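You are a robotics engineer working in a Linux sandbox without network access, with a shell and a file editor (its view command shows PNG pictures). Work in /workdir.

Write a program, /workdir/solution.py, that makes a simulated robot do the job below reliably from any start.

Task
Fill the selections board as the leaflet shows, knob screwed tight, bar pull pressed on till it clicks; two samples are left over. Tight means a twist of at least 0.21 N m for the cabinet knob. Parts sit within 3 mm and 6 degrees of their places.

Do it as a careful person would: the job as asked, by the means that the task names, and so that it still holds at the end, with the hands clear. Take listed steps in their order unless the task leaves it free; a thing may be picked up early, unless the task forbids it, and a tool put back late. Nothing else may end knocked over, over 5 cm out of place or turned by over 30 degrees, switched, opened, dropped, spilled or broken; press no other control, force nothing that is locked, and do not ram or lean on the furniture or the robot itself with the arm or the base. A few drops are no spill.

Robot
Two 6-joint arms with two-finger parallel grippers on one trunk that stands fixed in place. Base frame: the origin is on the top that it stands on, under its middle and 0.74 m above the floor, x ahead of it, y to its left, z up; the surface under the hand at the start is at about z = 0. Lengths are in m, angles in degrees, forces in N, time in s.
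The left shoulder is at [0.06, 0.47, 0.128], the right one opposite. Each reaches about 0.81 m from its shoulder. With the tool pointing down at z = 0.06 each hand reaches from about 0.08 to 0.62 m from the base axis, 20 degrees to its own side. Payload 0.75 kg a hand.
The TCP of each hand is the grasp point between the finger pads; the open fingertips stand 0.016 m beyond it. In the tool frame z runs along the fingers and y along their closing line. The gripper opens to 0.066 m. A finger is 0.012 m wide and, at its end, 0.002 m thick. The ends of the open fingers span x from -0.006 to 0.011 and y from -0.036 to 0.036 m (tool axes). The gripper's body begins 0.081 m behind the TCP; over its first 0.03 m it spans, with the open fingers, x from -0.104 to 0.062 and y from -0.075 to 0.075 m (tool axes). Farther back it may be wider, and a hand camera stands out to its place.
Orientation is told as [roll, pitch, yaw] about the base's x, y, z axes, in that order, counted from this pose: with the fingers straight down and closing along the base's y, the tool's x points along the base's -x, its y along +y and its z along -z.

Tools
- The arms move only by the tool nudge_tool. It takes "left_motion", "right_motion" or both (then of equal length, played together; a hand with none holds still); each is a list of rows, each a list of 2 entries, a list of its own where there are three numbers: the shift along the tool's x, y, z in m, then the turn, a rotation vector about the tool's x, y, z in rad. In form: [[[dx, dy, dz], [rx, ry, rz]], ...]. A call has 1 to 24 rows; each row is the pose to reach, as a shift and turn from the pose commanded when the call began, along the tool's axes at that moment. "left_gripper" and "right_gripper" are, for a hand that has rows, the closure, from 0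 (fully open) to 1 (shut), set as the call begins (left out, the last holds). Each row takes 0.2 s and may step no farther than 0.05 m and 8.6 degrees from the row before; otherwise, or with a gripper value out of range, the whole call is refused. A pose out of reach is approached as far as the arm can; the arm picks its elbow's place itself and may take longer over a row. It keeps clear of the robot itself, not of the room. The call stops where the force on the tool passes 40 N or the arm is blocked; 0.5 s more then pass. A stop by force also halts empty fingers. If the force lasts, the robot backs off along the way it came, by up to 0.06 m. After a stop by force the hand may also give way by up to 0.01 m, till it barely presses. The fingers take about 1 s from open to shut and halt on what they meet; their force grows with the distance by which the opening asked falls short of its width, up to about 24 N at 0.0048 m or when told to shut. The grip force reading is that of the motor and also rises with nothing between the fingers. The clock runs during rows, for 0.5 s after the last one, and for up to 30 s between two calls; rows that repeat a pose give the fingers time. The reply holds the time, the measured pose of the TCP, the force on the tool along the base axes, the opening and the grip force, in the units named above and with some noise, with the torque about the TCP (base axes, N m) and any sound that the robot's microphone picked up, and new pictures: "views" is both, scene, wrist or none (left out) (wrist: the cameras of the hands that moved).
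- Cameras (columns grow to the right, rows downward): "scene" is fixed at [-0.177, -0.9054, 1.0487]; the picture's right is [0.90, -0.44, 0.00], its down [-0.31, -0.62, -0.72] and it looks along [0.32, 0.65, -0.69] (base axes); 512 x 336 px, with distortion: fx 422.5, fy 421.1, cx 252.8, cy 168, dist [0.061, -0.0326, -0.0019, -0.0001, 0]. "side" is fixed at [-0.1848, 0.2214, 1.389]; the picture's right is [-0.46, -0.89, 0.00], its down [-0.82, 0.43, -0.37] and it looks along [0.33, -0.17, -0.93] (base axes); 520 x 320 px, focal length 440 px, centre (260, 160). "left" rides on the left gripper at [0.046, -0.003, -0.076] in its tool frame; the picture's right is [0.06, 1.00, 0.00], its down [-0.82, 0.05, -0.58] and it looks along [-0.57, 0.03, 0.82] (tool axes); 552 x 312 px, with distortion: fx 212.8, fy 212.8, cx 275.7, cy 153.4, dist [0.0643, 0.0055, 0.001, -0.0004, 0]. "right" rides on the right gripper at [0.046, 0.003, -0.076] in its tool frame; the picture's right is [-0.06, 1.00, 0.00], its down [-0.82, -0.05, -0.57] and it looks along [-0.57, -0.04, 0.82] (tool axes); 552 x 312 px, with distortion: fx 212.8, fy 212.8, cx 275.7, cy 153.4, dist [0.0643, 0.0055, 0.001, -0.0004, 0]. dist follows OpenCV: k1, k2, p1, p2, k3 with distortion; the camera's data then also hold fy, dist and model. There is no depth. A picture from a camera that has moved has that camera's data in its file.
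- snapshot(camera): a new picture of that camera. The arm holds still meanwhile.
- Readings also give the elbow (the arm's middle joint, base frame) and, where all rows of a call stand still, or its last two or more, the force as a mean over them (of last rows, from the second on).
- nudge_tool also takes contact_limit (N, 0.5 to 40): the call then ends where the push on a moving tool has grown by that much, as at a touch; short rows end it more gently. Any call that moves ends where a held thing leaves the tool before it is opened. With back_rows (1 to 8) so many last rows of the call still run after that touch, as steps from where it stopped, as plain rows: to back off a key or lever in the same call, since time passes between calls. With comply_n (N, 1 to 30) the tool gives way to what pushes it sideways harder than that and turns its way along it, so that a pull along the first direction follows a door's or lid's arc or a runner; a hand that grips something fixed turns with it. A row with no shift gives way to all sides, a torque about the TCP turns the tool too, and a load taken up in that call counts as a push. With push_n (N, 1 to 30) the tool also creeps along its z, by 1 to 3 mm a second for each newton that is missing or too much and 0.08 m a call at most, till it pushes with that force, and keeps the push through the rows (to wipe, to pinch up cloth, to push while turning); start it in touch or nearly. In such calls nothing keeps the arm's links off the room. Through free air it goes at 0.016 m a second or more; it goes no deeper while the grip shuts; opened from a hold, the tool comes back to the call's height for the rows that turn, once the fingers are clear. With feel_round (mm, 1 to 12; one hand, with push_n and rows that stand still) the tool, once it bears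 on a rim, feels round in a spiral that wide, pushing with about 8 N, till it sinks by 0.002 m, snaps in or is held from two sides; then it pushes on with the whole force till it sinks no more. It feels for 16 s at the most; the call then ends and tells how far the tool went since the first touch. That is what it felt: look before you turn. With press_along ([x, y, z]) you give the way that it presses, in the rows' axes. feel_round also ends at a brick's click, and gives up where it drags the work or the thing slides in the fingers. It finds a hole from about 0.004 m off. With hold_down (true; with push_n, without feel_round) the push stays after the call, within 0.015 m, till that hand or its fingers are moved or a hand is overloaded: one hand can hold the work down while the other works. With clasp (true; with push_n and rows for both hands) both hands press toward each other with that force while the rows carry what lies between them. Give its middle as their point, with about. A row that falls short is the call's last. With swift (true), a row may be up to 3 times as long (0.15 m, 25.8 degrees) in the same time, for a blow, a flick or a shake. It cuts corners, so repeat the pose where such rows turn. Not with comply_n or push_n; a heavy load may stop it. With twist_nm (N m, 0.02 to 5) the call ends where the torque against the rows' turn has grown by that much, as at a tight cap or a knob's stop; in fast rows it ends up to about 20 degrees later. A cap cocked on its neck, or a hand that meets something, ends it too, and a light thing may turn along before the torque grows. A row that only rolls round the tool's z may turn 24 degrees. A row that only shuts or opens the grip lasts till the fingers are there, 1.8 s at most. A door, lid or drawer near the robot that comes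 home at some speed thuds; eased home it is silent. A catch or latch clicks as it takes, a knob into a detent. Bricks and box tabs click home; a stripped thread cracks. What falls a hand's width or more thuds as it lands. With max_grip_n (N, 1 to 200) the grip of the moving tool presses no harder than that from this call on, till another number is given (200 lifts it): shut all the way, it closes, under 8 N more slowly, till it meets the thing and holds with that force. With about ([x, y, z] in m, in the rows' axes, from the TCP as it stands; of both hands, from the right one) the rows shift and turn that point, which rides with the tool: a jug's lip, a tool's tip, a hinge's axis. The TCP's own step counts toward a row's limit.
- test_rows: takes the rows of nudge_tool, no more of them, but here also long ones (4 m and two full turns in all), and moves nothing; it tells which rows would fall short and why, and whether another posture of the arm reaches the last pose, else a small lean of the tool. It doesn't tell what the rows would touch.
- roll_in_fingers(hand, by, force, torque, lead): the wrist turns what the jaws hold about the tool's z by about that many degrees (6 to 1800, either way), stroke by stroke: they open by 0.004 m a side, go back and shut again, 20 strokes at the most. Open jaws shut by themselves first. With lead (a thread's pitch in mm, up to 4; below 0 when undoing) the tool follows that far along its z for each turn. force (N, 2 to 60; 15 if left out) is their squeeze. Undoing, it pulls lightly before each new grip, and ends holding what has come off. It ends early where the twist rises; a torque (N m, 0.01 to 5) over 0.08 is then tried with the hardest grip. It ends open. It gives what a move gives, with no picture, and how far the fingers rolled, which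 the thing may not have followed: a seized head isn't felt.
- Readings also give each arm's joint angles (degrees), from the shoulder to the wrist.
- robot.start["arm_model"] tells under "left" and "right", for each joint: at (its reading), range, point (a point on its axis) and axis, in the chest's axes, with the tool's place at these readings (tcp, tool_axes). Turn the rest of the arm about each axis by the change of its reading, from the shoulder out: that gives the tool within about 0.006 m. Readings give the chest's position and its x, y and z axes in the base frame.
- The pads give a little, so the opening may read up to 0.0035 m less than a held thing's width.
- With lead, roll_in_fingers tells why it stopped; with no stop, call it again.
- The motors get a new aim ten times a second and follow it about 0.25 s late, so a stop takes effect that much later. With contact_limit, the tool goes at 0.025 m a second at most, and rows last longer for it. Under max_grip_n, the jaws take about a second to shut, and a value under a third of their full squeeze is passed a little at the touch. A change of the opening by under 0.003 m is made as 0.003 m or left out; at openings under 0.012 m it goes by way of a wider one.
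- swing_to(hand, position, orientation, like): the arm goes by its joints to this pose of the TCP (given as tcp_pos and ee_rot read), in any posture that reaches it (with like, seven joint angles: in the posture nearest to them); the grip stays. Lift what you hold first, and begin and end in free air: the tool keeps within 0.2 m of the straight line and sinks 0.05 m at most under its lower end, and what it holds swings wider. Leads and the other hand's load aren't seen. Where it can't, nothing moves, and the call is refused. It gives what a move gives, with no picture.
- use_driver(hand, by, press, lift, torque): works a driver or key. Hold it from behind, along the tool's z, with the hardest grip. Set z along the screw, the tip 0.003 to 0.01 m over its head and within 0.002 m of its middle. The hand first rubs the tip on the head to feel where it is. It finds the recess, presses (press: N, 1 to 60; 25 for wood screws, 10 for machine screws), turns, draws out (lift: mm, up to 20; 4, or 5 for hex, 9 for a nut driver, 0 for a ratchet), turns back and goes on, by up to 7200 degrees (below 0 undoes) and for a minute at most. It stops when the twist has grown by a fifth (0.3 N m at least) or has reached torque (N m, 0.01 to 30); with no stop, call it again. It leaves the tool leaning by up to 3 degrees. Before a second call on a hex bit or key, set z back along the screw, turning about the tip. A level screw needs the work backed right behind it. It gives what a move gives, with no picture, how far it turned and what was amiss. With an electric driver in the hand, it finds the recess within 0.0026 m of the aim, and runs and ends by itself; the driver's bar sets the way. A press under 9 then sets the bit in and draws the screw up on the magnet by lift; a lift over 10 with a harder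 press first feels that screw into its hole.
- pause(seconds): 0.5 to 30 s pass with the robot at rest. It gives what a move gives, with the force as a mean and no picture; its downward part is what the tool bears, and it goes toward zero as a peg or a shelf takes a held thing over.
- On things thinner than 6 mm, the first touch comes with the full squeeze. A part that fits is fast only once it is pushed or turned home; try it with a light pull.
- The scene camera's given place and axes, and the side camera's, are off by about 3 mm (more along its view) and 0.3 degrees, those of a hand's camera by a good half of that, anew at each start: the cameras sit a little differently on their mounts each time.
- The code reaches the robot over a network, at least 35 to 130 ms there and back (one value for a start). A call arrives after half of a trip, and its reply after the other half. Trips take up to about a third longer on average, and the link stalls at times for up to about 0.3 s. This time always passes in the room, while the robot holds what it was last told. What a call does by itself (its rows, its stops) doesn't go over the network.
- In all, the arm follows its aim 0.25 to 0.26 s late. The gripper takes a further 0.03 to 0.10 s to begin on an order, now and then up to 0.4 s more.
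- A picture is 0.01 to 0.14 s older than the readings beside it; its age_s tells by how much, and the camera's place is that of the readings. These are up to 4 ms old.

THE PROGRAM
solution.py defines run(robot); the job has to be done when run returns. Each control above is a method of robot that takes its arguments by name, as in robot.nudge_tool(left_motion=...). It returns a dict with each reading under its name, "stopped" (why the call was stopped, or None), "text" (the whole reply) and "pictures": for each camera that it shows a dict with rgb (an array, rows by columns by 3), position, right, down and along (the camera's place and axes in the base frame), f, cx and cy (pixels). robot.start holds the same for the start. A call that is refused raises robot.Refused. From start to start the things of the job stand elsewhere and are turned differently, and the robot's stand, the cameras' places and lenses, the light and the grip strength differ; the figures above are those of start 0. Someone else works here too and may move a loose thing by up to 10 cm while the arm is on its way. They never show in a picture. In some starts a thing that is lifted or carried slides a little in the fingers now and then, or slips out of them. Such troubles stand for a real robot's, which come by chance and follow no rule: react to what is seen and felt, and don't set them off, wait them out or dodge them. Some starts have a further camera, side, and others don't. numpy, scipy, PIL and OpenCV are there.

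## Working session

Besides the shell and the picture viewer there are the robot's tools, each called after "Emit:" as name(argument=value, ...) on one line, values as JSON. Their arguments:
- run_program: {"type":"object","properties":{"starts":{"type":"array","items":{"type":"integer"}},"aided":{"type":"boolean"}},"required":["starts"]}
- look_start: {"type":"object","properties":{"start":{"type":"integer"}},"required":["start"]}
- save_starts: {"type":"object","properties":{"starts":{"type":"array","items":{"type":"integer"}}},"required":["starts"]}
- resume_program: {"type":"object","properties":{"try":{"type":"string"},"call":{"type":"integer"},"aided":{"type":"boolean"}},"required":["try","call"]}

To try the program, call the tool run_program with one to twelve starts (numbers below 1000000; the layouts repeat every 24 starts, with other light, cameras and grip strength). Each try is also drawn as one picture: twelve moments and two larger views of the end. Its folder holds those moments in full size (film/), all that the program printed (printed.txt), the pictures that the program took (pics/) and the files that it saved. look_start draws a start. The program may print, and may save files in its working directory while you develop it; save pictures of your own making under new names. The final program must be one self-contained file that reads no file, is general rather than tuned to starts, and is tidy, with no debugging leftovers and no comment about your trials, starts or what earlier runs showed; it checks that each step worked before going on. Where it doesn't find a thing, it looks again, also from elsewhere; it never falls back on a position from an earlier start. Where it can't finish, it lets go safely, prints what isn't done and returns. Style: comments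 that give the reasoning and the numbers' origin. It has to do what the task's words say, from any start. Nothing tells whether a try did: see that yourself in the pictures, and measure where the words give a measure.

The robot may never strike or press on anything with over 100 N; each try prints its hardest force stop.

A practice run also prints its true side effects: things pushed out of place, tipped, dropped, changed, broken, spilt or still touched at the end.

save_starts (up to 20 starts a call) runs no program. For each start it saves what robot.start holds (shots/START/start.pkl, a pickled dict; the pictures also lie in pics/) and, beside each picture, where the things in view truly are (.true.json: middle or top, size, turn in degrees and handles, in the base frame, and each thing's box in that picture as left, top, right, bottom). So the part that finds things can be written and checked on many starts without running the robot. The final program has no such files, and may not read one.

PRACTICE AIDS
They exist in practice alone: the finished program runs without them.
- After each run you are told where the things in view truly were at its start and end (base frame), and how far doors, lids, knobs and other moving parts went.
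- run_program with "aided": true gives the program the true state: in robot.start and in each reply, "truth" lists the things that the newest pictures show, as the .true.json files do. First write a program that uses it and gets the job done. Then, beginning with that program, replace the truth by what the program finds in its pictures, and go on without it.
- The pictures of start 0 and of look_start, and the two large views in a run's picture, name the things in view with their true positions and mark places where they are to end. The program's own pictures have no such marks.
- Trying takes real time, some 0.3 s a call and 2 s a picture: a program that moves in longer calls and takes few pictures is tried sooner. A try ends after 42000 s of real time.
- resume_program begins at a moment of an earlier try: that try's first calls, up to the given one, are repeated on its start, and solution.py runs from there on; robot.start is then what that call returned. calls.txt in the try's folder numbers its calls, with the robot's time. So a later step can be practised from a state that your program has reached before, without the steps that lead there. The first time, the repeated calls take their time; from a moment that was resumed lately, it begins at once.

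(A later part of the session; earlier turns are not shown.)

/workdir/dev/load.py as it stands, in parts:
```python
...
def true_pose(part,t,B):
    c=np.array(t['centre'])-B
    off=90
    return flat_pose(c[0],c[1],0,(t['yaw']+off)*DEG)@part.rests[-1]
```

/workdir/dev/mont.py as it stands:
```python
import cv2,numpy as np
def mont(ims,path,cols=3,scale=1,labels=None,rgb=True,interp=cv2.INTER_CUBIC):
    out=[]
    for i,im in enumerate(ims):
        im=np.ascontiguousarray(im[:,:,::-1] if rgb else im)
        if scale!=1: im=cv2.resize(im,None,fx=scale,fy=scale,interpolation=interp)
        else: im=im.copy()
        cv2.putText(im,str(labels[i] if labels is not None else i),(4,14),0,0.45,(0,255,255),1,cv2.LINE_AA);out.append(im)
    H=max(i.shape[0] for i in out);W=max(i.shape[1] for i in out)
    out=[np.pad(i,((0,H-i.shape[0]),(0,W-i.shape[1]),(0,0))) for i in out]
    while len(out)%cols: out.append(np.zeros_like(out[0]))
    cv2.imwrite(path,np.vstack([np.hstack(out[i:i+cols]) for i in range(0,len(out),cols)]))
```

```bash
cd /workdir && cat tmp/p.py; cut -c1-330 tmp/p1.txt; cut -c1-330 tmp/p2.txt
```

```text
exec(open('/workdir/dev/layouts.py').read().split("if __name__")[0])
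class FakeRobot:
    class Refused(Exception): pass
    def __init__(s,st): s.start=st
    def test_rows(s,**k): return dict(text='every row is in reach')
ORDER=list(RECESSES)+['backplate','knob','pull']
def lean_of(T): return np.degrees(np.arccos(-T[2,2]))*np.sign(-T[2,0]+1e-9)
def goto(P,h,goal):
    path=P.route(h,goal)
    if path is None: print('   NO ROUTE');m=-1
    else: m=P.last_room[2:-2].min() if len(P.last_room)>4 else 0.04
    h.command=h.chain.forward(h.joints_for(goal));return m
import os;THR=float(os.environ.get("THR",3))
for n in [int(a) for a in sys.argv[1:]] or range(24):
    S,B,st,T=scene_of(n);rb=FakeRobot(st);H=[Hand(rb,s) for s in('left','right')]
    for h in H: h.base_guess=pose(-B);h.command=pose([0.34,np.sign(h.chain.shoulder[1])*0.42,0.25],TOOL_DOWN)
    P=Planner(S,H);out=[];t0=time.time()
    for name in ORDER:
        p=S.parts[name]
        for leg in range(4):
            try: a,b,final=P.next_move(p,lambda h:True)
            except Trouble as e: out.append(f'\n  !!! {e}\n');break
            h=a.hand;h.width=a.opening;m1=goto(P,h,above(a.tool,way=a.way));h.held=p;h.grip=inverse(a.grasp.tool);m2=goto(P,h,above(b.tool,way=b.way));h.held=None
            if a.cost>THR or not final or min(m1,m2)<0.012: out.append(f"{name}:{h.side[0]} c{a.cost:.1f} l{lean_of(a.tool):.0f} o{(a.opening-p.width)*500:.0f}"+('' if final else f' ->{(b.pose[:2,3]*1000).round()}')+(f' room{m1*1000:.0f},{m2*1000:.0f}' if min(m1,m2)<0.012 else ''))
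            r=np.linalg.norm(a.tool[:2,3]-h.shoulder[:2])
            if r<0.2: out.append(f"[{name} r{r*1000:.0f} way{a.way[:2].round(2)} cl{clearance(a.tool[None],finger_points(a.opening),S.robot)[0]*1000:.0f} part{clearance(a.pose[None],p.body.points,S.robot)[0]*1000:.0f} m{h.reaches(a.tool)/DEG:.0f}]")
            p.pose=b.pose
            if final: break
        p.seated=True
    print(n,round(time.time()-t0),'; '.join(out),flush=True)
0 8 [orange r146 way[0.33 0.15] cl19 part8 m31]; [yellow r195 way[0. 0.] cl19 part10 m29]; knob:r c9.2 l39 o4 ->[ 108. -272.]; pull:r c5.4 l-36 o9 ->[ 132. -320.]
1 8 [marble r156 way[-0.12 -0.34] cl20 part10 m32]; [teal r145 way[0.18 0.32] cl19 part7 m31]; [blue r180 way[ 0.18 -0.01] cl19 part10 m32]; knob:r c8.3 l39 o9 ->[ 204. -344.]; pull:r c5.4 l-36 o9 ->[ 204. -344.]
2 8 [marble r176 way[ 0.12 -0.13] cl20 part10 m30]; teal:r c4.8 l0 o9 ->[-180.  -32.]; [green r192 way[0. 0.] cl19 part10 m35]; knob:r c6.5 l49 o9 ->[ 156. -464.]; pull:r c5.4 l-36 o9 ->[ 156. -464.]
3 9 [marble r184 way[0. 0.] cl20 part10 m32]; [backplate r155 way[0.32 0.17] cl14 part10 m33]; knob:r c5.9 l49 o9 ->[ 108. -368.]; pull:r c5.5 l-36 o9 ->[ 132. -320.]
4 8 [oak r174 way[ 0.15 -0.09] cl20 part10 m31]; knob:r c8.2 l59 o9 ->[ 132. -368.] room8,31; [knob r198 way[0. 0.] cl15 part10 m12]; pull:r c5.4 l-36 o9 ->[ 132. -320.]
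5 8 knob:r c7.0 l39 o9 ->[ 108. -272.]; pull:r c10.7 l-10 o9 ->[  60. -384.]; [pull r166 way[0.1  0.14] cl10 part10 m27]; pull:r c5.4 l-36 o9 ->[ 132. -320.]
6 8 [oak r195 way[0. 0.] cl20 part10 m35]; [marble r189 way[0. 0.] cl20 part10 m33]; [blue r148 way[0.13 0.12] cl19 part10 m26]; [backplate r193 way[0. 0.] cl14 part10 m34]; knob:r c7.3 l39 o9 ->[ 156. -344.]; pull:r c5.5 l-36 o9 ->[ 132. -320.]
7 7 [blue r158 way[-0.01  0.18] cl19 part10 m28]; 
  !!! no hand can take the knob from where it is to its place
; pull:r c5.6 l-36 o9 ->[ 132. -320.]
8 7 [backplate r163 way[0.13 0.12] cl14 part10 m29]; knob:r c5.8 l59 o9 ->[ 108. -368.]; pull:r c5.4 l-36 o9 ->[  84. -296.]
9 9 [blue r139 way[-0.02  0.18] cl14 part10 m25]; knob:r c6.4 l49 o9 ->[ 132. -368.]; [knob r178 way[0.58 1.  ] cl16 part10 m11]; pull:r c5.4 l-36 o9 ->[ 156. -296.]
10 11 [marble r174 way[ 0.17 -0.03] cl20 part10 m31]; [green r163 way[0.12 0.13] cl19 part10 m29]; knob:r c8.7 l40 o9 ->[ 180. -416.]; pull:r c8.4 l-36 o9 ->[ 132. -320.]
11 9 [oak r176 way[-0.1  -0.35] cl5 part10 m29]; [marble r176 way[-0.1  -0.15] cl20 part10 m31]; knob:r c5.3 l59 o9 ->[ 108. -272.]; pull:r c5.4 l-36 o9 ->[ 132. -320.]; [pull r154 way[ 0.72 -0.06] cl15 part10 m41]
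12 9 knob:r c6.8 l49 o9 ->[ 108. -344.]; pull:r c9.2 l0 o9 ->[ 100. -282.]; pull:r c5.4 l-36 o9 ->[ 108. -296.]
13 7 [marble r190 way[0. 0.] cl20 part10 m34]; [green r142 way[ 0.18 -0.01] cl19 part10 m25]; [backplate r154 way[0.15 0.33] cl14 part10 m33]; knob:r c7.6 l50 o9 ->[ 108. -272.]; pull:r c5.4 l-36 o9 ->[ 156. -416.]
14 9 [yellow r151 way[0.07 0.16] cl19 part10 m27]; knob:r c8.3 l50 o9 ->[-204.  -80.]; [knob r191 way[0. 0.] cl10 part10 m32]; pull:r c5.4 l-36 o9 ->[  60. -296.]
15 11 [oak r192 way[0. 0.] cl20 part10 m34]; teal:r c5.5 l-10 o9 ->[-156.  -32.]; knob:r c9.0 l40 o9 ->[  84. -272.]; pull:r c5.5 l-36 o9 ->[ 180. -344.]; [pull r177 way[ 0.67 -0.27] cl15 part2 m38]
16 8 [backplate r180 way[0. 0.] cl14 part10 m32]; knob:r c23.9 l44 o4 ->[ 180. -344.]; pull:r c5.4 l-36 o9 ->[ 132. -344.]
17 10 [marble r166 way[ 0.17 -0.03] cl20 part10 m30]; teal:r c6.0 l-10 o9 ->[-180. -128.]; [blue r151 way[0.09 0.15] cl19 part10 m27]; knob:r c7.4 l49 o9 ->[  84. -416.]; pull:r c9.1 l0 o9 ->[-211. -224.]; pull:r c5.4 l-36 o9 ->[ 108. -296.]
18 10 teal:r c5.5 l-10 o9 ->[-156.  -32.]; [orange r145 way[0.33 0.16] cl19 part6 m31]; [backplate r138 way[0.03 0.36] cl14 part8 m30]; knob:r c6.2 l49 o9 ->[-204. -176.]; pull:r c9.1 l0 o9 ->[ 148. -306.]; pull:r c5.4 l-36 o9 ->[ 156. -320.]
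19 9 knob:r c6.3 l49 o9 ->[ 108. -272.]; [knob r168 way[ 0.2  -1.13] cl16 part10 m12]; pull:r c9.2 l0 o9 ->[  84. -408.]; pull:r c5.4 l-36 o9 ->[ 108. -296.]
20 8 [orange r166 way[-0.17  0.32] cl19 part10 m34]; knob:r c5.3 l59 o9 ->[ 108. -368.]; pull:r c5.4 l-36 o9 ->[ 108. -368.]
21 11 [oak r182 way[0. 0.] cl20 part10 m33]; [marble r196 way[0. 0.] cl20 part10 m35]; [orange r167 way[0.28 0.23] cl19 part10 m35]; knob:r c6.7 l49 o9 ->[ 204. -320.]; pull:r c5.4 l-36 o9 ->[ 156. -320.]
22 10 [marble r170 way[ 0.36 -0.04] cl20 part10 m34]; [orange r136 way[ 0.33 -0.15] cl5 part3 m29]; [green r143 way[-0.01  0.18] cl19 part10 m25]; knob:r c13.8 l44 o9 ->[ 132. -272.]; pull:r c9.1 l0 o9 ->[ 132. -408.]; pull:r c5.4 l-36 o9 ->[ 132. -296.]
23 9 [oak r192 way[0. 0.] cl20 part10 m35]; [green r175 way[0.   0.18] cl19 part10 m31]; [blue r133 way[0.36 0.02] cl14 part2 m29]; knob:r c9.8 l40 o9 ->[-276. -128.]; pull:r c5.7 l-36 o9 ->[ 132. -320.]
```

```bash
cd /workdir && grep -n 'rests' dev/layouts.py | cut -c1-200; sed -i "s/\.rests\[-1\]/.rests[-1 if p.name=='pull' else 0]/" dev/layouts.py; grep -n 'rests' dev/layouts.py | cut -c1-200
```

```text
(no output)
```

```bash
cd /workdir && cut -c1-220 dev/layouts.py | head -30
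```

```text
exec(open('/workdir/dev/load.py').read())
import json
def layout(n):
    T={}
    for f in glob.glob(f'/workdir/shots/{n}/pics/*.true.json'):
        for t in json.load(open(f))['things']: T[short(t['name'])]=t
    return T
def start_of(n): return pickle.load(open(f'/workdir/shots/{n}/start.pkl','rb'))
def scene_of(n):
    T=layout(n);B=np.array(T['board']['centre'])*[1,1,0]
    st=start_of(n);sh=[Chain(st,s).shoulder for s in('left','right')]
    class R: start=st
    H=[Hand(R,s) for s in('left','right')]
    for h in H: h.base_guess=pose(-B)
    S=Scene(H)
    for k,p in S.parts.items():
        if k in T: p.pose=true_pose(p,T[k],B)
    c=np.array(T['leaflet']['centre'])-B
    S.leaflet=flat_pose(c[0],c[1],0,(T['leaflet']['yaw']+90)*DEG)@pose([-0.0965,0,0])
    S.map_table(np.ones(PLAN.shape[:2],np.float32))
    return S,B,st,T
def plot(S,extra=(),scale=330):
    im=np.full((int(0.9*scale),int(1.4*scale),3),235,np.uint8)
    def px(P): return np.round(np.c_[(0.7-P[:,1])*scale,(0.45-P[:,0])*scale]).astype(np.int32)
    cv2.polylines(im,[px(np.array([[0.41,0.59],[0.41,-0.59],[-0.5,-0.59],[-0.5,0.59]]))],True,(150,150,150))
    col=dict(oak=(220,160,80),walnut=(110,60,30),marble=(255,255,255),granite=(20,20,20),ash=(150,150,150),teal=(0,140,140),orange=(240,100,0),green=(60,160,60),blue=(30,60,200),yellow=(240,220,0),pink=(240,130,170),back
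    for body,T in S.robot+S.board_bodies()[:2]+[(LEAFLET,S.leaflet)]:
        for c in body.pieces: cv2.polylines(im,[cv2.convexHull(px(apply(T,c)))],True,(80,80,80))
    for k,p in S.parts.items():
        if p.pose is not None:
```

```bash
cd /workdir && grep -n -A8 'def true_pose' dev/*.py | cut -c1-220
```

```text
dev/load.py:28:def true_pose(part,t,B):
dev/load.py-29-    c=np.array(t['centre'])-B
dev/load.py-30-    off=90
dev/load.py-31-    return flat_pose(c[0],c[1],0,(t['yaw']+off)*DEG)@part.rests[-1]
--
dev/x0.py:59:def true_pose(part):
dev/x0.py-60-    t=TRUTH[part.name];c=np.array(t['centre'])-B
dev/x0.py-61-    return flat_pose(c[0],c[1],0,(t['yaw']+90)*DEG)@part.rest
dev/x0.py-62-def tell(name):
dev/x0.py-63-    t=TRUTH[name];return f"{((np.array(t['centre'])-B)*1000).round()} y{t['yaw']} t{t['tilt']}"
dev/x0.py-64-def mmd(d): return np.r_[d[:3]*1000,d[3:]/DEG].round(1)
dev/x0.py-65-def travel(h,T,z=0.11):
dev/x0.py-66-    up=lambda T:pose([T[0,3],T[1,3],max(z,T[2,3])],T[:3,:3])
dev/x0.py-67-    a=up(h.aim);return h.follow(h.line(a)+h.arc(up(T),a)+h.line(T,start=up(T)))
```

```bash
cd /workdir && sed -i "s/@part.rests\[-1\]/@part.rests[-1 if part.name=='pull' else 0]/" dev/load.py
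(THR=9 timeout 560 python3 tmp/p.py 0 1 2 3 4 5 6 7 8 9 10 11 > tmp/p1.txt 2>&1 &); THR=9 timeout 560 python3 tmp/p.py 12 13 14 15 16 17 18 19 20 21 22 23 > tmp/p2.txt 2>&1; sleep 10; cat tmp/p1.txt tmp/p2.txt | grep -E '!!!|NO ROUTE|room|Error|knob:' | cut -c1-250 | head -30; wc -l tmp/p1.txt tmp/p2.txt; cat dev/sum.sh; ls -la solution.py
```

```text
7 7 [blue r158 way[-0.01  0.18] cl19 part10 m28]; knob:r c6.4 l-10 o9 ->[ 108. -272.]; pull:r c5.6 l-36 o9 ->[ 132. -320.]
  12 tmp/p1.txt
  12 tmp/p2.txt
  24 total
#!/bin/bash
# short digest of debug runs
cd /workdir
for r in runs/$1_start*; do echo "== $r $(grep -c . $r/log.txt)"; grep -E "TROUBLE|!!|MISSING|refused|skips|find board" $r/log.txt | grep -vE "heard: snap|torque grew" | sed -E 's/ +/ /g' | cut -c1-170; echo "tries: $(grep pushed $r/log.txt | awk '{print substr($3,1,4)}' | uniq -c | awk '{printf "%s%s ",$2,$1}') takes: $(grep -c ' take ' $r/log.txt)"; grep twists $r/log.txt | sed -E 's/ +/ /g' | awk '{print "twist n",NF-3,$(NF-1),$NF}'; done
-rw-r--r-- 1 agent agent 115939 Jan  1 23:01 solution.py
```

Emit:
run_program(starts=[127,138,124,129,130,132,133,136,141])

```text
start 127: the program ran to its end; ended at 1711 s after 976 calls; force stops 0; side effects: none; picture: runs/035_start127/film.png
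truly, at the start (base frame, m): oak flooring sample middle [0.296, 0.427, 0.01], turned -53.0 degrees; walnut flooring sample middle [0.394, 0.225, 0.01], turned -88.0 degrees; marble counter sample middle [0.1, 0.218, 0.01], turned 129.0 degrees; granite counter sample middle [0.206, 0.229, 0.01], turned -105.0 degrees; teal hexagon tile middle [0.039, -0.092, 0.009], turned 127.0 degrees; orange hexagon tile middle [0.411, -0.495, 0.009], turned -100.0 degrees; green paint puck middle [0.314, -0.444, 0.009], turned 163.0 degrees; blue paint puck middle [0.082, -0.32, 0.009], turned 153.0 degrees; yellow paint puck middle [0.491, -0.286, 0.009], turned -173.0 degrees; knob backplate middle [0.135, -0.005, 0.005], turned 41.0 degrees; cabinet knob middle [0.464, -0.035, 0.015], turned -22.0 degrees; bar pull middle [0.505, -0.2, 0.007], turned -109.0 degrees; ash flooring sample middle [0.36, 0.3, 0.01], turned -90.0 degrees; selections board middle [0.305, -0.01, 0.023], turned -90.0 degrees; pink paint puck middle [0.222, -0.31, 0.009], turned -90.0 degrees; selections leaflet middle [0.611, 0.064, 0.133], turned -91.0 degrees
truly, at the end (base frame, m): oak flooring sample middle [0.345, 0.125, 0.022], turned -90.0 degrees; walnut flooring sample middle [0.345, 0.058, 0.022], turned -90.0 degrees; marble counter sample middle [0.377, -0.01, 0.022], turned -90.0 degrees; granite counter sample middle [0.313, -0.01, 0.022], turned 0.0 degrees; teal hexagon tile middle [0.237, 0.125, 0.021], turned 30.0 degrees; orange hexagon tile middle [0.237, 0.058, 0.021], turned -90.0 degrees; green paint puck middle [0.237, -0.021, 0.021], turned 147.0 degrees; blue paint puck middle [0.237, -0.082, 0.021], turned -177.0 degrees; yellow paint puck middle [0.237, -0.141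, 0.021], turned -55.0 degrees; knob backplate middle [0.344, -0.105, 0.03], turned 103.0 degrees; cabinet knob middle [0.345, -0.105, 0.05], turned -80.0 degrees; bar pull middle [0.345, -0.156, 0.047], turned -90.0 degrees; ash flooring sample middle [0.36, 0.3, 0.01], turned -90.0 degrees; pink paint puck middle [0.222, -0.31, 0.009], turned -90.0 degrees
granite: the granite is not where it was
orange: the orange has slipped out of the fingers
The board is filled.
calls 976 t 1711.4

start 138: the program ran to its end; ended at 1516 s after 844 calls; force stops 0; side effects: none; picture: runs/035_start138/film.png
truly, at the start (base frame, m): oak flooring sample middle [0.374, 0.464, 0.01], turned -14.0 degrees; walnut flooring sample middle [0.289, 0.282, 0.01], turned -93.0 degrees; marble counter sample middle [0.035, 0.277, 0.01], turned -70.0 degrees; granite counter sample middle [0.072, 0.16, 0.01], turned -12.0 degrees; teal hexagon tile middle [0.44, -0.249, 0.009], turned -100.0 degrees; orange hexagon tile middle [0.18, -0.405, 0.009], turned -94.0 degrees; green paint puck middle [0.333, -0.24, 0.009], turned 58.0 degrees; blue paint puck middle [0.099, -0.224, 0.009], turned -99.0 degrees; yellow paint puck middle [0.254, -0.374, 0.009], turned -48.0 degrees; knob backplate middle [0.085, -0.343, 0.005], turned 40.0 degrees; cabinet knob middle [0.023, -0.199, 0.015], turned -71.0 degrees; bar pull middle [0.399, -0.352, 0.007], turned -166.0 degrees; selections leaflet middle [0.512, 0.077, 0.133], turned -95.0 degrees; ash flooring sample middle [0.31, 0.35, 0.01], turned -90.0 degrees; selections board middle [0.255, 0.04, 0.023], turned -90.0 degrees; pink paint puck middle [0.172, -0.26, 0.009], turned -90.0 degrees
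truly, at the end (base frame, m): oak flooring sample middle [0.295, 0.174, 0.022], turned -90.0 degrees; walnut flooring sample middle [0.295, 0.107, 0.022], turned 90.0 degrees; marble counter sample middle [0.327, 0.04, 0.022], turned -90.0 degrees; granite counter sample middle [0.262, 0.04, 0.022], turned 0.0 degrees; teal hexagon tile middle [0.187, 0.175, 0.021], turned 150.0 degrees; orange hexagon tile middle [0.187, 0.108, 0.021], turned 90.0 degrees; green paint puck middle [0.187, 0.028, 0.021], turned 43.0 degrees; blue paint puck middle [0.187, -0.032, 0.021], turned -114.0 degrees; yellow paint puck middle [0.186, -0.092, 0.021], turned 67.0 degrees; knob backplate middle [0.295, -0.056, 0.03], turned 71.0 degrees; cabinet knob middle [0.295, -0.055, 0.05], turned -21.0 degrees; bar pull middle [0.295, -0.106, 0.047], turned -90.0 degrees; ash flooring sample middle [0.31, 0.35, 0.01], turned -90.0 degrees; pink paint puck middle [0.172, -0.26, 0.009], turned -90.0 degrees; selections leaflet middle [0.512, 0.077, 0.133], turned -95.0 degrees
yellow: the yellow is not where it was
The board is filled.
calls 844 t 1516.5

start 124: the program ran to its end; ended at 1335 s after 730 calls; force stops 0; side effects: none; picture: runs/035_start124/film.png
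truly, at the start (base frame, m): oak flooring sample middle [0.245, 0.454, 0.01], turned 58.0 degrees; walnut flooring sample middle [0.34, 0.226, 0.01], turned -102.0 degrees; marble counter sample middle [0.23, 0.32, 0.01], turned -130.0 degrees; granite counter sample middle [0.138, 0.099, 0.01], turned 49.0 degrees; teal hexagon tile middle [0.306, -0.256, 0.009], turned 123.0 degrees; orange hexagon tile middle [0.474, -0.37, 0.009], turned 15.0 degrees; green paint puck middle [0.37, -0.361, 0.009], turned -173.0 degrees; blue paint puck middle [0.098, -0.048, 0.009], turned 106.0 degrees; yellow paint puck middle [0.46, -0.124, 0.009], turned 174.0 degrees; knob backplate middle [0.102, -0.136, 0.005], turned 32.0 degrees; cabinet knob middle [0.249, -0.399, 0.015], turned 178.0 degrees; bar pull middle [0.019, -0.191, 0.007], turned 20.0 degrees; selections board middle [0.305, -0.01, 0.023], turned -90.0 degrees; ash flooring sample middle [0.36, 0.3, 0.01], turned -90.0 degrees; pink paint puck middle [0.222, -0.31, 0.009], turned -90.0 degrees; selections leaflet middle [0.605, 0.045, 0.133], turned -93.0 degrees
truly, at the end (base frame, m): oak flooring sample middle [0.345, 0.125, 0.022], turned 90.0 degrees; walnut flooring sample middle [0.345, 0.058, 0.022], turned 90.0 degrees; marble counter sample middle [0.377, -0.01, 0.022], turned 0.0 degrees; granite counter sample middle [0.313, -0.01, 0.022], turned 90.0 degrees; teal hexagon tile middle [0.237, 0.126, 0.021], turned -30.0 degrees; orange hexagon tile middle [0.237, 0.059, 0.021], turned -30.0 degrees; green paint puck middle [0.236, -0.022, 0.021], turned -173.0 degrees; blue paint puck middle [0.237, -0.083, 0.021], turned -119.0 degrees; yellow paint puck middle [0.237, -0.141, 0.021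], turned 128.0 degrees; knob backplate middle [0.345, -0.105, 0.03], turned 62.0 degrees; cabinet knob middle [0.345, -0.105, 0.05], turned -56.0 degrees; bar pull middle [0.345, -0.156, 0.047], turned -90.0 degrees; ash flooring sample middle [0.36, 0.3, 0.01], turned -90.0 degrees; pink paint puck middle [0.222, -0.31, 0.009], turned -90.0 degrees
The board is filled.
calls 730 t 1335.0

start 129: the program ran to its end; ended at 1779 s after 997 calls; force stops 0; side effects: none; picture: runs/035_start129/film.png
truly, at the start (base frame, m): oak flooring sample middle [0.369, 0.455, 0.01], turned 129.0 degrees; walnut flooring sample middle [0.333, 0.211, 0.01], turned -92.0 degrees; marble counter sample middle [0.061, 0.151, 0.01], turned -129.0 degrees; granite counter sample middle [0.195, 0.261, 0.01], turned -113.0 degrees; teal hexagon tile middle [0.397, -0.425, 0.009], turned -139.0 degrees; orange hexagon tile middle [0.196, -0.238, 0.009], turned -1.0 degrees; green paint puck middle [0.32, -0.371, 0.009], turned 51.0 degrees; blue paint puck middle [0.062, -0.338, 0.009], turned 66.0 degrees; yellow paint puck middle [0.407, 0.049, 0.009], turned -93.0 degrees; knob backplate middle [0.419, -0.309, 0.005], turned -159.0 degrees; cabinet knob middle [0.232, -0.46, 0.015], turned -30.0 degrees; bar pull middle [0.024, -0.219, 0.007], turned -142.0 degrees; selections board middle [0.255, -0.01, 0.023], turned -90.0 degrees; ash flooring sample middle [0.31, 0.3, 0.01], turned -90.0 degrees; selections leaflet middle [0.565, 0.032, 0.133], turned -93.0 degrees; pink paint puck middle [0.172, -0.31, 0.009], turned -90.0 degrees
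truly, at the end (base frame, m): oak flooring sample middle [0.295, 0.125, 0.022], turned 90.0 degrees; walnut flooring sample middle [0.295, 0.058, 0.022], turned -90.0 degrees; marble counter sample middle [0.327, -0.01, 0.022], turned -180.0 degrees; granite counter sample middle [0.263, -0.01, 0.022], turned -90.0 degrees; teal hexagon tile middle [0.187, 0.126, 0.021], turned 30.0 degrees; orange hexagon tile middle [0.187, 0.059, 0.021], turned -30.0 degrees; green paint puck middle [0.187, -0.022, 0.021], turned 11.0 degrees; blue paint puck middle [0.187, -0.082, 0.021], turned 81.0 degrees; yellow paint puck middle [0.187, -0.142, 0.021], turned -167.0 degrees; knob backplate middle [0.294, -0.104, 0.03], turned -69.0 degrees; cabinet knob middle [0.295, -0.105, 0.05], turned 35.0 degrees; bar pull middle [0.295, -0.156, 0.047], turned -90.0 degrees; ash flooring sample middle [0.31, 0.3, 0.01], turned -90.0 degrees; pink paint puck middle [0.172, -0.31, 0.009], turned -90.0 degrees
marble: a pose is out of the left arm's reach
The board is filled.
calls 997 t 1779.5

start 130: the program ran to its end; ended at 1434 s after 770 calls; force stops 0; side effects: none; picture: runs/035_start130/film.png
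truly, at the start (base frame, m): oak flooring sample middle [0.504, 0.311, 0.01], turned -104.0 degrees; walnut flooring sample middle [0.381, 0.221, 0.01], turned -108.0 degrees; marble counter sample middle [0.206, 0.385, 0.01], turned 80.0 degrees; granite counter sample middle [0.25, 0.241, 0.01], turned 87.0 degrees; teal hexagon tile middle [0.249, -0.515, 0.009], turned -114.0 degrees; orange hexagon tile middle [0.526, -0.409, 0.009], turned 95.0 degrees; green paint puck middle [0.179, -0.369, 0.009], turned 167.0 degrees; blue paint puck middle [0.335, -0.238, 0.009], turned 12.0 degrees; yellow paint puck middle [0.37, -0.481, 0.009], turned 62.0 degrees; knob backplate middle [0.541, -0.288, 0.005], turned 141.0 degrees; cabinet knob middle [0.213, -0.244, 0.015], turned 126.0 degrees; bar pull middle [0.398, -0.332, 0.007], turned -178.0 degrees; selections board middle [0.305, -0.01, 0.023], turned -90.0 degrees; ash flooring sample middle [0.36, 0.3, 0.01], turned -90.0 degrees; pink paint puck middle [0.222, -0.31, 0.009], turned -90.0 degrees; selections leaflet middle [0.604, 0.018, 0.133], turned -93.0 degrees
truly, at the end (base frame, m): oak flooring sample middle [0.344, 0.124, 0.022], turned -90.0 degrees; walnut flooring sample middle [0.344, 0.057, 0.022], turned -90.0 degrees; marble counter sample middle [0.377, -0.011, 0.022], turned 180.0 degrees; granite counter sample middle [0.312, -0.011, 0.022], turned -180.0 degrees; teal hexagon tile middle [0.237, 0.125, 0.021], turned 91.0 degrees; orange hexagon tile middle [0.237, 0.058, 0.021], turned 90.0 degrees; green paint puck middle [0.236, -0.022, 0.021], turned 122.0 degrees; blue paint puck middle [0.237, -0.082, 0.021], turned 12.0 degrees; yellow paint puck middle [0.236, -0.142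, 0.021], turned -163.0 degrees; knob backplate middle [0.345, -0.106, 0.03], turned -40.0 degrees; cabinet knob middle [0.345, -0.105, 0.05], turned -169.0 degrees; bar pull middle [0.345, -0.156, 0.047], turned 90.0 degrees; ash flooring sample middle [0.36, 0.3, 0.01], turned -90.0 degrees; pink paint puck middle [0.222, -0.31, 0.009], turned -90.0 degrees; porch column middle [0.428, 0.795, 0.024], turned -90.0 degrees
The board is filled.
calls 770 t 1434.0

start 132: the program ran to its end; ended at 1506 s after 835 calls; force stops 0; side effects: none; picture: runs/035_start132/film.png
truly, at the start (base frame, m): oak flooring sample middle [0.494, 0.441, 0.01], turned -112.0 degrees; walnut flooring sample middle [0.432, 0.223, 0.01], turned 88.0 degrees; marble counter sample middle [0.289, 0.373, 0.01], turned 12.0 degrees; granite counter sample middle [0.1, 0.118, 0.01], turned -157.0 degrees; teal hexagon tile middle [0.368, -0.453, 0.009], turned -1.0 degrees; orange hexagon tile middle [0.102, -0.094, 0.009], turned -31.0 degrees; green paint puck middle [0.1, -0.208, 0.009], turned -146.0 degrees; blue paint puck middle [0.468, -0.106, 0.009], turned 151.0 degrees; yellow paint puck middle [0.411, -0.388, 0.009], turned -166.0 degrees; knob backplate middle [0.252, -0.424, 0.005], turned -18.0 degrees; cabinet knob middle [0.379, -0.324, 0.015], turned -18.0 degrees; bar pull middle [0.419, -0.249, 0.007], turned 75.0 degrees; selections board middle [0.305, -0.01, 0.023], turned -90.0 degrees; ash flooring sample middle [0.36, 0.3, 0.01], turned -90.0 degrees; pink paint puck middle [0.222, -0.31, 0.009], turned -90.0 degrees; selections leaflet middle [0.614, 0.007, 0.133], turned -92.0 degrees
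truly, at the end (base frame, m): oak flooring sample middle [0.345, 0.125, 0.022], turned -90.0 degrees; walnut flooring sample middle [0.345, 0.058, 0.022], turned 90.0 degrees; marble counter sample middle [0.377, -0.011, 0.022], turned 180.0 degrees; granite counter sample middle [0.313, -0.01, 0.022], turned 180.0 degrees; teal hexagon tile middle [0.237, 0.125, 0.021], turned -90.0 degrees; orange hexagon tile middle [0.237, 0.058, 0.021], turned 30.0 degrees; green paint puck middle [0.237, -0.022, 0.021], turned 139.0 degrees; blue paint puck middle [0.237, -0.082, 0.021], turned 15.0 degrees; yellow paint puck middle [0.237, -0.142, 0.021], turned -105.0 degrees; knob backplate middle [0.345, -0.105, 0.03], turned 74.0 degrees; cabinet knob middle [0.345, -0.105, 0.05], turned 95.0 degrees; bar pull middle [0.345, -0.156, 0.047], turned -90.0 degrees; ash flooring sample middle [0.36, 0.3, 0.01], turned -90.0 degrees; pink paint puck middle [0.222, -0.31, 0.009], turned -90.0 degrees; porch column middle [0.428, 0.795, 0.024], turned -90.0 degrees; selections board middle [0.305, -0.01, 0.023], turned -90.0 degrees
marble: the marble is not where it was
The board is filled.
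calls 835 t 1506.0

start 133: the program ran to its end; ended at 1385 s after 724 calls; force stops 0; side effects: none; picture: runs/035_start133/film.png
truly, at the start (base frame, m): oak flooring sample middle [0.422, 0.49, 0.01], turned 124.0 degrees; walnut flooring sample middle [0.407, 0.225, 0.01], turned -94.0 degrees; marble counter sample middle [0.161, 0.316, 0.01], turned 99.0 degrees; granite counter sample middle [0.138, 0.236, 0.01], turned -172.0 degrees; teal hexagon tile middle [0.421, -0.389, 0.009], turned 28.0 degrees; orange hexagon tile middle [0.32, -0.353, 0.009], turned 106.0 degrees; green paint puck middle [0.193, -0.5, 0.009], turned 27.0 degrees; blue paint puck middle [0.422, -0.285, 0.009], turned -21.0 degrees; yellow paint puck middle [0.461, -0.066, 0.009], turned 46.0 degrees; knob backplate middle [0.115, -0.336, 0.005], turned 50.0 degrees; cabinet knob middle [0.255, -0.412, 0.015], turned -44.0 degrees; bar pull middle [0.461, -0.479, 0.007], turned 61.0 degrees; pink paint puck middle [0.222, -0.31, 0.009], turned -90.0 degrees; selections board middle [0.305, -0.01, 0.023], turned -90.0 degrees; ash flooring sample middle [0.36, 0.3, 0.01], turned -90.0 degrees; selections leaflet middle [0.604, -0.004, 0.133], turned -91.0 degrees
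truly, at the end (base frame, m): oak flooring sample middle [0.345, 0.125, 0.022], turned 90.0 degrees; walnut flooring sample middle [0.345, 0.058, 0.022], turned -90.0 degrees; marble counter sample middle [0.377, -0.01, 0.022], turned -90.0 degrees; granite counter sample middle [0.313, -0.01, 0.022], turned -90.0 degrees; teal hexagon tile middle [0.237, 0.125, 0.021], turned -150.0 degrees; orange hexagon tile middle [0.237, 0.058, 0.021], turned 30.0 degrees; green paint puck middle [0.237, -0.022, 0.021], turned 27.0 degrees; blue paint puck middle [0.237, -0.081, 0.021], turned 69.0 degrees; yellow paint puck middle [0.237, -0.142, 0.021], turned 1.0 degrees; knob backplate middle [0.345, -0.105, 0.03], turned 66.0 degrees; cabinet knob middle [0.345, -0.105, 0.049], turned 54.0 degrees; bar pull middle [0.345, -0.156, 0.047], turned 90.0 degrees; ash flooring sample middle [0.36, 0.3, 0.01], turned -90.0 degrees; pink paint puck middle [0.222, -0.31, 0.009], turned -90.0 degrees; porch column middle [0.428, 0.795, 0.024], turned -90.0 degrees
The board is filled.
calls 724 t 1385.0

start 136: the program ran to its end; ended at 1408 s after 754 calls; force stops 0; side effects: none; picture: runs/035_start136/film.png
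truly, at the start (base frame, m): oak flooring sample middle [0.517, 0.31, 0.01], turned 107.0 degrees; walnut flooring sample middle [0.383, 0.224, 0.01], turned -90.0 degrees; marble counter sample middle [0.096, 0.184, 0.01], turned 21.0 degrees; granite counter sample middle [0.185, 0.236, 0.01], turned -136.0 degrees; teal hexagon tile middle [0.299, -0.287, 0.009], turned 50.0 degrees; orange hexagon tile middle [0.49, -0.349, 0.009], turned -32.0 degrees; green paint puck middle [0.135, -0.078, 0.009], turned 101.0 degrees; blue paint puck middle [0.125, -0.239, 0.009], turned 48.0 degrees; yellow paint puck middle [0.33, -0.481, 0.009], turned -11.0 degrees; knob backplate middle [0.228, -0.425, 0.005], turned -10.0 degrees; cabinet knob middle [0.453, -0.149, 0.015], turned -176.0 degrees; bar pull middle [0.34, -0.357, 0.007], turned -86.0 degrees; selections board middle [0.305, -0.01, 0.023], turned -90.0 degrees; ash flooring sample middle [0.36, 0.3, 0.01], turned -90.0 degrees; selections leaflet middle [0.594, -0.042, 0.133], turned -88.0 degrees; pink paint puck middle [0.222, -0.31, 0.009], turned -90.0 degrees
truly, at the end (base frame, m): oak flooring sample middle [0.345, 0.125, 0.022], turned 90.0 degrees; walnut flooring sample middle [0.345, 0.058, 0.022], turned -90.0 degrees; marble counter sample middle [0.377, -0.01, 0.022], turned 180.0 degrees; granite counter sample middle [0.313, -0.01, 0.022], turned -90.0 degrees; teal hexagon tile middle [0.237, 0.125, 0.021], turned -90.0 degrees; orange hexagon tile middle [0.237, 0.059, 0.021], turned -150.0 degrees; green paint puck middle [0.237, -0.021, 0.021], turned 56.0 degrees; blue paint puck middle [0.237, -0.082, 0.021], turned 108.0 degrees; yellow paint puck middle [0.237, -0.141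, 0.021], turned 124.0 degrees; knob backplate middle [0.345, -0.106, 0.03], turned 77.0 degrees; cabinet knob middle [0.345, -0.105, 0.05], turned 144.0 degrees; bar pull middle [0.345, -0.156, 0.047], turned 90.0 degrees; ash flooring sample middle [0.36, 0.3, 0.01], turned -90.0 degrees; pink paint puck middle [0.222, -0.31, 0.009], turned -90.0 degrees; porch column middle [0.428, 0.795, 0.024], turned -90.0 degrees
The board is filled.
calls 754 t 1408.1

start 141: the program ran to its end; ended at 1476 s after 762 calls; force stops 0; side effects: none; picture: runs/035_start141/film.png
truly, at the start (base frame, m): oak flooring sample middle [0.25, 0.425, 0.01], turned 83.0 degrees; walnut flooring sample middle [0.292, 0.259, 0.01], turned -86.0 degrees; marble counter sample middle [-0.018, 0.297, 0.01], turned -36.0 degrees; granite counter sample middle [0.138, 0.286, 0.01], turned -64.0 degrees; teal hexagon tile middle [0.271, -0.391, 0.009], turned 52.0 degrees; orange hexagon tile middle [0.163, -0.35, 0.009], turned 40.0 degrees; green paint puck middle [0.104, 0.045, 0.009], turned 173.0 degrees; blue paint puck middle [0.469, -0.281, 0.009], turned 127.0 degrees; yellow paint puck middle [0.413, -0.119, 0.009], turned 92.0 degrees; knob backplate middle [0.393, -0.192, 0.005], turned 110.0 degrees; cabinet knob middle [0.194, -0.186, 0.015], turned 110.0 degrees; bar pull middle [0.315, -0.275, 0.007], turned -64.0 degrees; selections board middle [0.255, 0.04, 0.023], turned -90.0 degrees; selections leaflet middle [0.566, 0.098, 0.133], turned -88.0 degrees; ash flooring sample middle [0.31, 0.35, 0.01], turned -90.0 degrees; pink paint puck middle [0.172, -0.26, 0.009], turned -90.0 degrees
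truly, at the end (base frame, m): oak flooring sample middle [0.295, 0.175, 0.022], turned 90.0 degrees; walnut flooring sample middle [0.295, 0.108, 0.022], turned 90.0 degrees; marble counter sample middle [0.327, 0.04, 0.022], turned 0.0 degrees; granite counter sample middle [0.263, 0.04, 0.022], turned 0.0 degrees; teal hexagon tile middle [0.187, 0.175, 0.021], turned -150.0 degrees; orange hexagon tile middle [0.187, 0.109, 0.021], turned -150.0 degrees; green paint puck middle [0.187, 0.028, 0.021], turned 143.0 degrees; blue paint puck middle [0.187, -0.031, 0.021], turned 161.0 degrees; yellow paint puck middle [0.187, -0.091, 0.021], turned 61.0 degrees; knob backplate middle [0.295, -0.054, 0.03], turned 110.0 degrees; cabinet knob middle [0.295, -0.055, 0.05], turned -157.0 degrees; bar pull middle [0.295, -0.106, 0.047], turned -90.0 degrees; ash flooring sample middle [0.31, 0.35, 0.01], turned -90.0 degrees; pink paint puck middle [0.172, -0.26, 0.009], turned -90.0 degrees; selections leaflet middle [0.566, 0.098, 0.133], turned -88.0 degrees
The board is filled.
calls 762 t 1476.3
```

```bash
cd /workdir && dev/sum.sh 035
```

```text
== runs/035_start124 551
643 !! nudge_tool ["right hand out of reach, approached as far as the arm can: row 1 (row 1: the arm can't take that pose from this posture; short by 0.0 m and 3.0 degree
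tries: oak1 waln1 marb1 gran1 teal1 oran1 gree1 blue1 yell1 back1 knob1 pull1  takes: 14
twist n 15 0.38 0.39]
== runs/035_start127 614
235 TROUBLE the granite is not where it was 
243 find board [ 0.6 -0. 0.2 -0. 0. 0.1] 0.9820971867007673
416 !! nudge_tool ['stopped in row 15 (right hand): the held thing left the tool; the commanded pose is now the measured one']
416 TROUBLE the orange has slipped out of the fingers 
424 find board [0.9 0.3 0. 0. 0. 0.1] 0.930921052631579
tries: oak2 waln1 marb1 gran1 teal1 oran1 gree1 blue1 yell1 back1 knob1 pull1  takes: 15
twist n 34 0.33 0.38]
== runs/035_start129 693
208 TROUBLE a pose is out of the left arm's reach 
221 find board [-0.1 -0.3 -0. 0. -0. 0. ] 0.960919540229885
tries: oak1 waln1 marb2 gran2 teal1 oran1 gree1 blue1 yell1 back1 knob2 pull2  takes: 14
twist n 40 -0.01 0.02
twist n 27 0.34 0.39]
== runs/035_start130 594
tries: oak1 waln1 marb1 gran1 teal1 oran1 gree1 blue1 yell1 back1 knob1 pull1  takes: 14
twist n 17 0.35 0.35]
== runs/035_start132 583
176 TROUBLE the marble is not where it was 
184 find board [ 0.4 -0.3 0.2 0. -0. -0. ] 0.919047619047619
tries: oak1 waln1 marb1 gran1 teal1 oran1 gree1 blue1 yell1 back1 knob1 pull1  takes: 14
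twist n 12 0.38 0.36]
== runs/035_start133 544
tries: oak1 waln1 marb1 gran1 teal1 oran1 gree1 blue1 yell1 back1 knob1 pull1  takes: 13
twist n 7 0.4 0.38]
== runs/035_start136 563
tries: oak1 waln1 marb1 gran1 teal1 oran1 gree1 blue1 yell1 back1 knob1 pull1  takes: 13
twist n 21 0.36 0.42]
== runs/035_start138 572
416 TROUBLE the yellow is not where it was 
424 find board [-0.1 0.8 -0.5 0. 0. 0.1] 0.9558823529411765
tries: oak1 waln1 marb1 gran1 teal1 oran1 gree1 blue1 yell1 back1 knob1 pull2  takes: 15
twist n 18 0.33 0.37]
== runs/035_start141 544
tries: oak1 waln1 marb1 gran1 teal1 oran1 gree1 blue1 yell1 back1 knob1 pull1  takes: 14
twist n 23 0.4 ]
```

```bash
cd /workdir && awk '$1>=170 && $1<=212' runs/035_start129/log.txt | cut -c1-150 | grep -v '  board\|held' ; grep -E 'stroke|twists|after|regrip' runs/035_start129/log.txt | tail -22 | sed -E 's/ +/ /g' | cut -c1-330; grep -B3 -A6 '^643 !!' runs/035_start124/log.txt | cut -c1-330
```

```text
171   at
174   at
174   fit [-0.4 -0.3  0.1 -0.1 -0.3 -0. ] 0.94 1.8
174   fit [-0.1 -0.3 -0.1  0.1 -0.3 -0. ] 0.95 1.81
174 seated walnut [-0.1 -0.3 -0.1  0.1 -0.3 -0. ] 1.81 rise 0.2 
176 plan marble left 1.4 lean 0 0 open [63. 63.] True [ 89.   6. 123.   1.  48.  51.  61.  45.  55.   1.  77. -27.]
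180    lead [ 2.  -1.7  0.3 -0.2 -0.6 -0.1] [-0.    0.41  0.34  1.14 -0.09 -0.47]
181 loose marble [ 0.1 -0.2 -1.1  0.  -0.   0.5] 1.79
182    lead [-0.7  0.3 -0.4  0.3  0.1  0. ] [-0.04  0.31  0.42  1.04 -0.26 -0.47]
183    lead [ 0.   0.6 -0.3 -0.   0.1  0.1] [-0.02  0.34  0.33  1.   -0.18 -0.47]
184 loose marble [ 0.1  0.2 -0.3  0.  -0.   0.1] 1.88
184 take marble left [-0.2 -0.2  0.1 -0.1 -0.   0.1] 3
185 way out [0. 0. 0.]
191    lead [-2.3 -1.7 -1.6 -0.1  0.5 -0.5] [-0.12  0.14  0.52  0.36 -0.22  0.11]
193    lead [-0.2  0.3 -2.7  0.1  0.1  0.2] [-0.11  0.01  0.45  0.33 -0.13 -0.03]
193  hover [-0.5 -0.2 -9.3 -0.7  0.3  0.2]
195    lead [-0.3 -0.6  2.1  0.   0.1 -0.1] [-0.12 -0.01  0.67  0.3  -0.36  0.03]
195  hover [-0.4 -1.9  3.2 -5.6  0.  -0.4]
197    lead [ 0.3  0.6 -3.8  0.4  0.2  0.1] [-0.11 -0.2   0.74  0.31 -0.4   0.03]
197  hover [ 0.2  0.6 -4.1 -0.1  0.1 -0. ]
199    lead [ 0.2 -0.1 -4.8  0.7  0.4 -0. ] [-0.1  -0.61  1.18  0.31 -0.71  0.06]
199  hover [-0.1 -0.3 -4.7 -0.6  0.4  0. ]
200 landed [ 1.6  0.3 -0.  -0.  -0.2  0.1] [ 10.3 -18.2   9.9] 0.8
200 pushed marble [ 1.6  0.3 -0.  -0.  -0.2  0.1] [ 10.3 -18.2   9.9] 
201   kin [ 1.6 -0.1 -0.   0.4 -0.3  0.2] seen [ 1.6  0.1 -0.   0.4 -0.3  0.2] 0.82
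201   rise 0.2 1.6
206    lead [-0.7  0.2 -8.5  0.5  0.2 -0. ] [-0.13 -0.87  1.11  0.34 -0.56  0.03]
206  hover [-0.8  0.4 -8.8 -0.2  0.2 -0. ]
208    lead [-0.7  1.4 -6.   0.5  0.2  0. ] [-0.14 -0.94  0.83  0.35 -0.39  0.  ]
208  hover [-0.8  0.5 -5.2 -3.3  0.1  0.3]
208 TROUBLE a pose is out of the left arm's reach  
212    lead [ 0.1  2.7 -4.   0.9  0.6  0. ] [ 0.3  -0.28  0.18 -0.14 -0.29  0.72]
804 stroke None -0.037 0.0307 [-2.3 -1. 3.3] 
805 stroke None -0.031 0.0307 [3.3 3.2 2.7] 
806 stroke None 0.088 0.0307 [1.2 0.4 6.3] 
806 after [ 0. -0.7 1.2 0. 0.2 85. ] 
818 regrip [-0.4 0. 2.8 0.2 0.1 -0.1]
820 stroke None -0.067 0.0303 [-0.3 0.7 2.1] 
821 stroke None -0.029 0.0303 [3.3 4. 2.9] 
822 stroke None -0.004 0.0303 [-0.2 -2.7 -0.2] 
822 after [-0.1 -0.8 0.6 -0. 0.1 84.1] 
832 regrip [ 0.6 0.2 2.9 -0.3 -0. -0. ]
834 stroke None 0.015 0.0307 [-0.8 -3.2 1.6] 
835 stroke None -0.023 0.0307 [-2.9 -4.3 2.5] 
836 stroke None -0.014 0.0307 [-1.1 -2.5 3.6] 
836 after [-0.2 0. 0.3 -0. 0.1 84.6] 
850 regrip [ 0.4 -0.1 2.8 -0.1 -0.1 -0. ]
852 stroke None -0.004 0.0311 [-2.2 -3.6 1. ] 
853 stroke None -0.011 0.0311 [-0.3 -1.4 2.8] 
854 stroke None 0.165 0.0311 [2.5 4.6 3. ] 
854 after [ 0.1 -0.2 0.4 0. -0.1 85.3] 
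867 regrip [-0.4 0.1 2.6 -0.1 0. 0. ]
893 twists 0.06 [ 0. -0.03 0.08 -0.01 0.09 0.04 0.08 0.03 0.06 0.16 0.07 0.11 0.14 0.13 0.17 0.15 0.14 0.23 0.18 0.32 0.3 0.22 0.3 0.32 0.34 0.39]
893 after [ -0.5 -0. 1.2 -0.1 -0. -14.6] 
627  regrip [-0.7  0.6  1.7 -0.   0.   0. ]
642  twists 0.06 [0.   0.01 0.14 0.14 0.18 0.2  0.21 0.23 0.23 0.23 0.33 0.39 0.32 0.38 0.39]
642  after [-0.6  0.   0.9 -0.1  0.1 -7.1] 
643 !! nudge_tool ["right hand out of reach, approached as far as the arm can: row 1 (row 1: the arm can't take that pose from this posture; short by 0.0 m and 3.0 degrees)"]
646   board 4 [-0.1  0.1 -0.1  0.1  0.   0. ] 0.99
646   at
649   board 4 [-0.   0.1  0.3  0.  -0.  -0. ] 1.0
649   at
649   fit [ 0.2 -0.1  0.3 -0.1 -0.4 -0. ] 0.95 1.66
649   fit [ 0.2 -0.1  0.3 -0.1 -0.4  0. ] 0.95 1.66
```

```bash
cd /workdir && grep -h twists runs/035*/log.txt | sed -E 's/ +/ /g' | cut -c1-330
```

```text
642 twists 0.06 [0. 0.01 0.14 0.14 0.18 0.2 0.21 0.23 0.23 0.23 0.33 0.39 0.32 0.38 0.39]
886 twists 0.06 [0. 0.03 0.09 0.15 0.14 0.18 0.11 0.13 0.13 0.16 0.2 0.1 0.12 0.11 0.13 0.09 0.08 0.1 0.13 0.17 0.17 0.2 0.19 0.22 0.24 0.27 0.28 0.25 0.3 0.31 0.42 0.32 0.33 0.38]
762 twists 0.06 [ 0. -0.06 -0.05 -0.1 -0.12 -0.04 -0.08 -0.07 -0.09 -0.03 -0.09 -0.11 -0.09 -0.1 -0.05 -0.08 -0.09 -0.07 -0.05 -0.07 -0.04 -0.05 -0.08 -0.07 -0.05 -0.07 -0.07 0.02 -0.07 -0.08 -0.07 -0.07 -0.1 -0.06 -0.03 -0.08 -0.1 -0.01 0.02
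893 twists 0.06 [ 0. -0.03 0.08 -0.01 0.09 0.04 0.08 0.03 0.06 0.16 0.07 0.11 0.14 0.13 0.17 0.15 0.14 0.23 0.18 0.32 0.3 0.22 0.3 0.32 0.34 0.39]
660 twists 0.06 [0. 0.09 0.17 0.16 0.23 0.24 0.23 0.21 0.23 0.24 0.29 0.28 0.27 0.31 0.33 0.35 0.35]
736 twists 0.06 [0. 0.06 0.21 0.22 0.27 0.26 0.3 0.35 0.32 0.31 0.38 0.36]
634 twists 0.06 [0. 0.04 0.1 0.2 0.29 0.4 0.38]
667 twists 0.06586806411239257 [0. 0.05 0.14 0.16 0.14 0.1 0.1 0.17 0.16 0.21 0.25 0.22 0.27 0.26 0.28 0.28 0.31 0.35 0.32 0.36 0.42]
720 twists 0.06 [ 0. -0.01 0.12 0.14 0.15 0.15 0.16 0.16 0.25 0.21 0.23 0.25 0.31 0.3 0.25 0.33 0.37]
679 twists 0.06 [0. 0.04 0.11 0.07 0.1 0.19 0.11 0.15 0.11 0.23 0.15 0.25 0.23 0.23 0.3 0.3 0.28 0.34 0.3 0.3 0.36 0.4 ]
```

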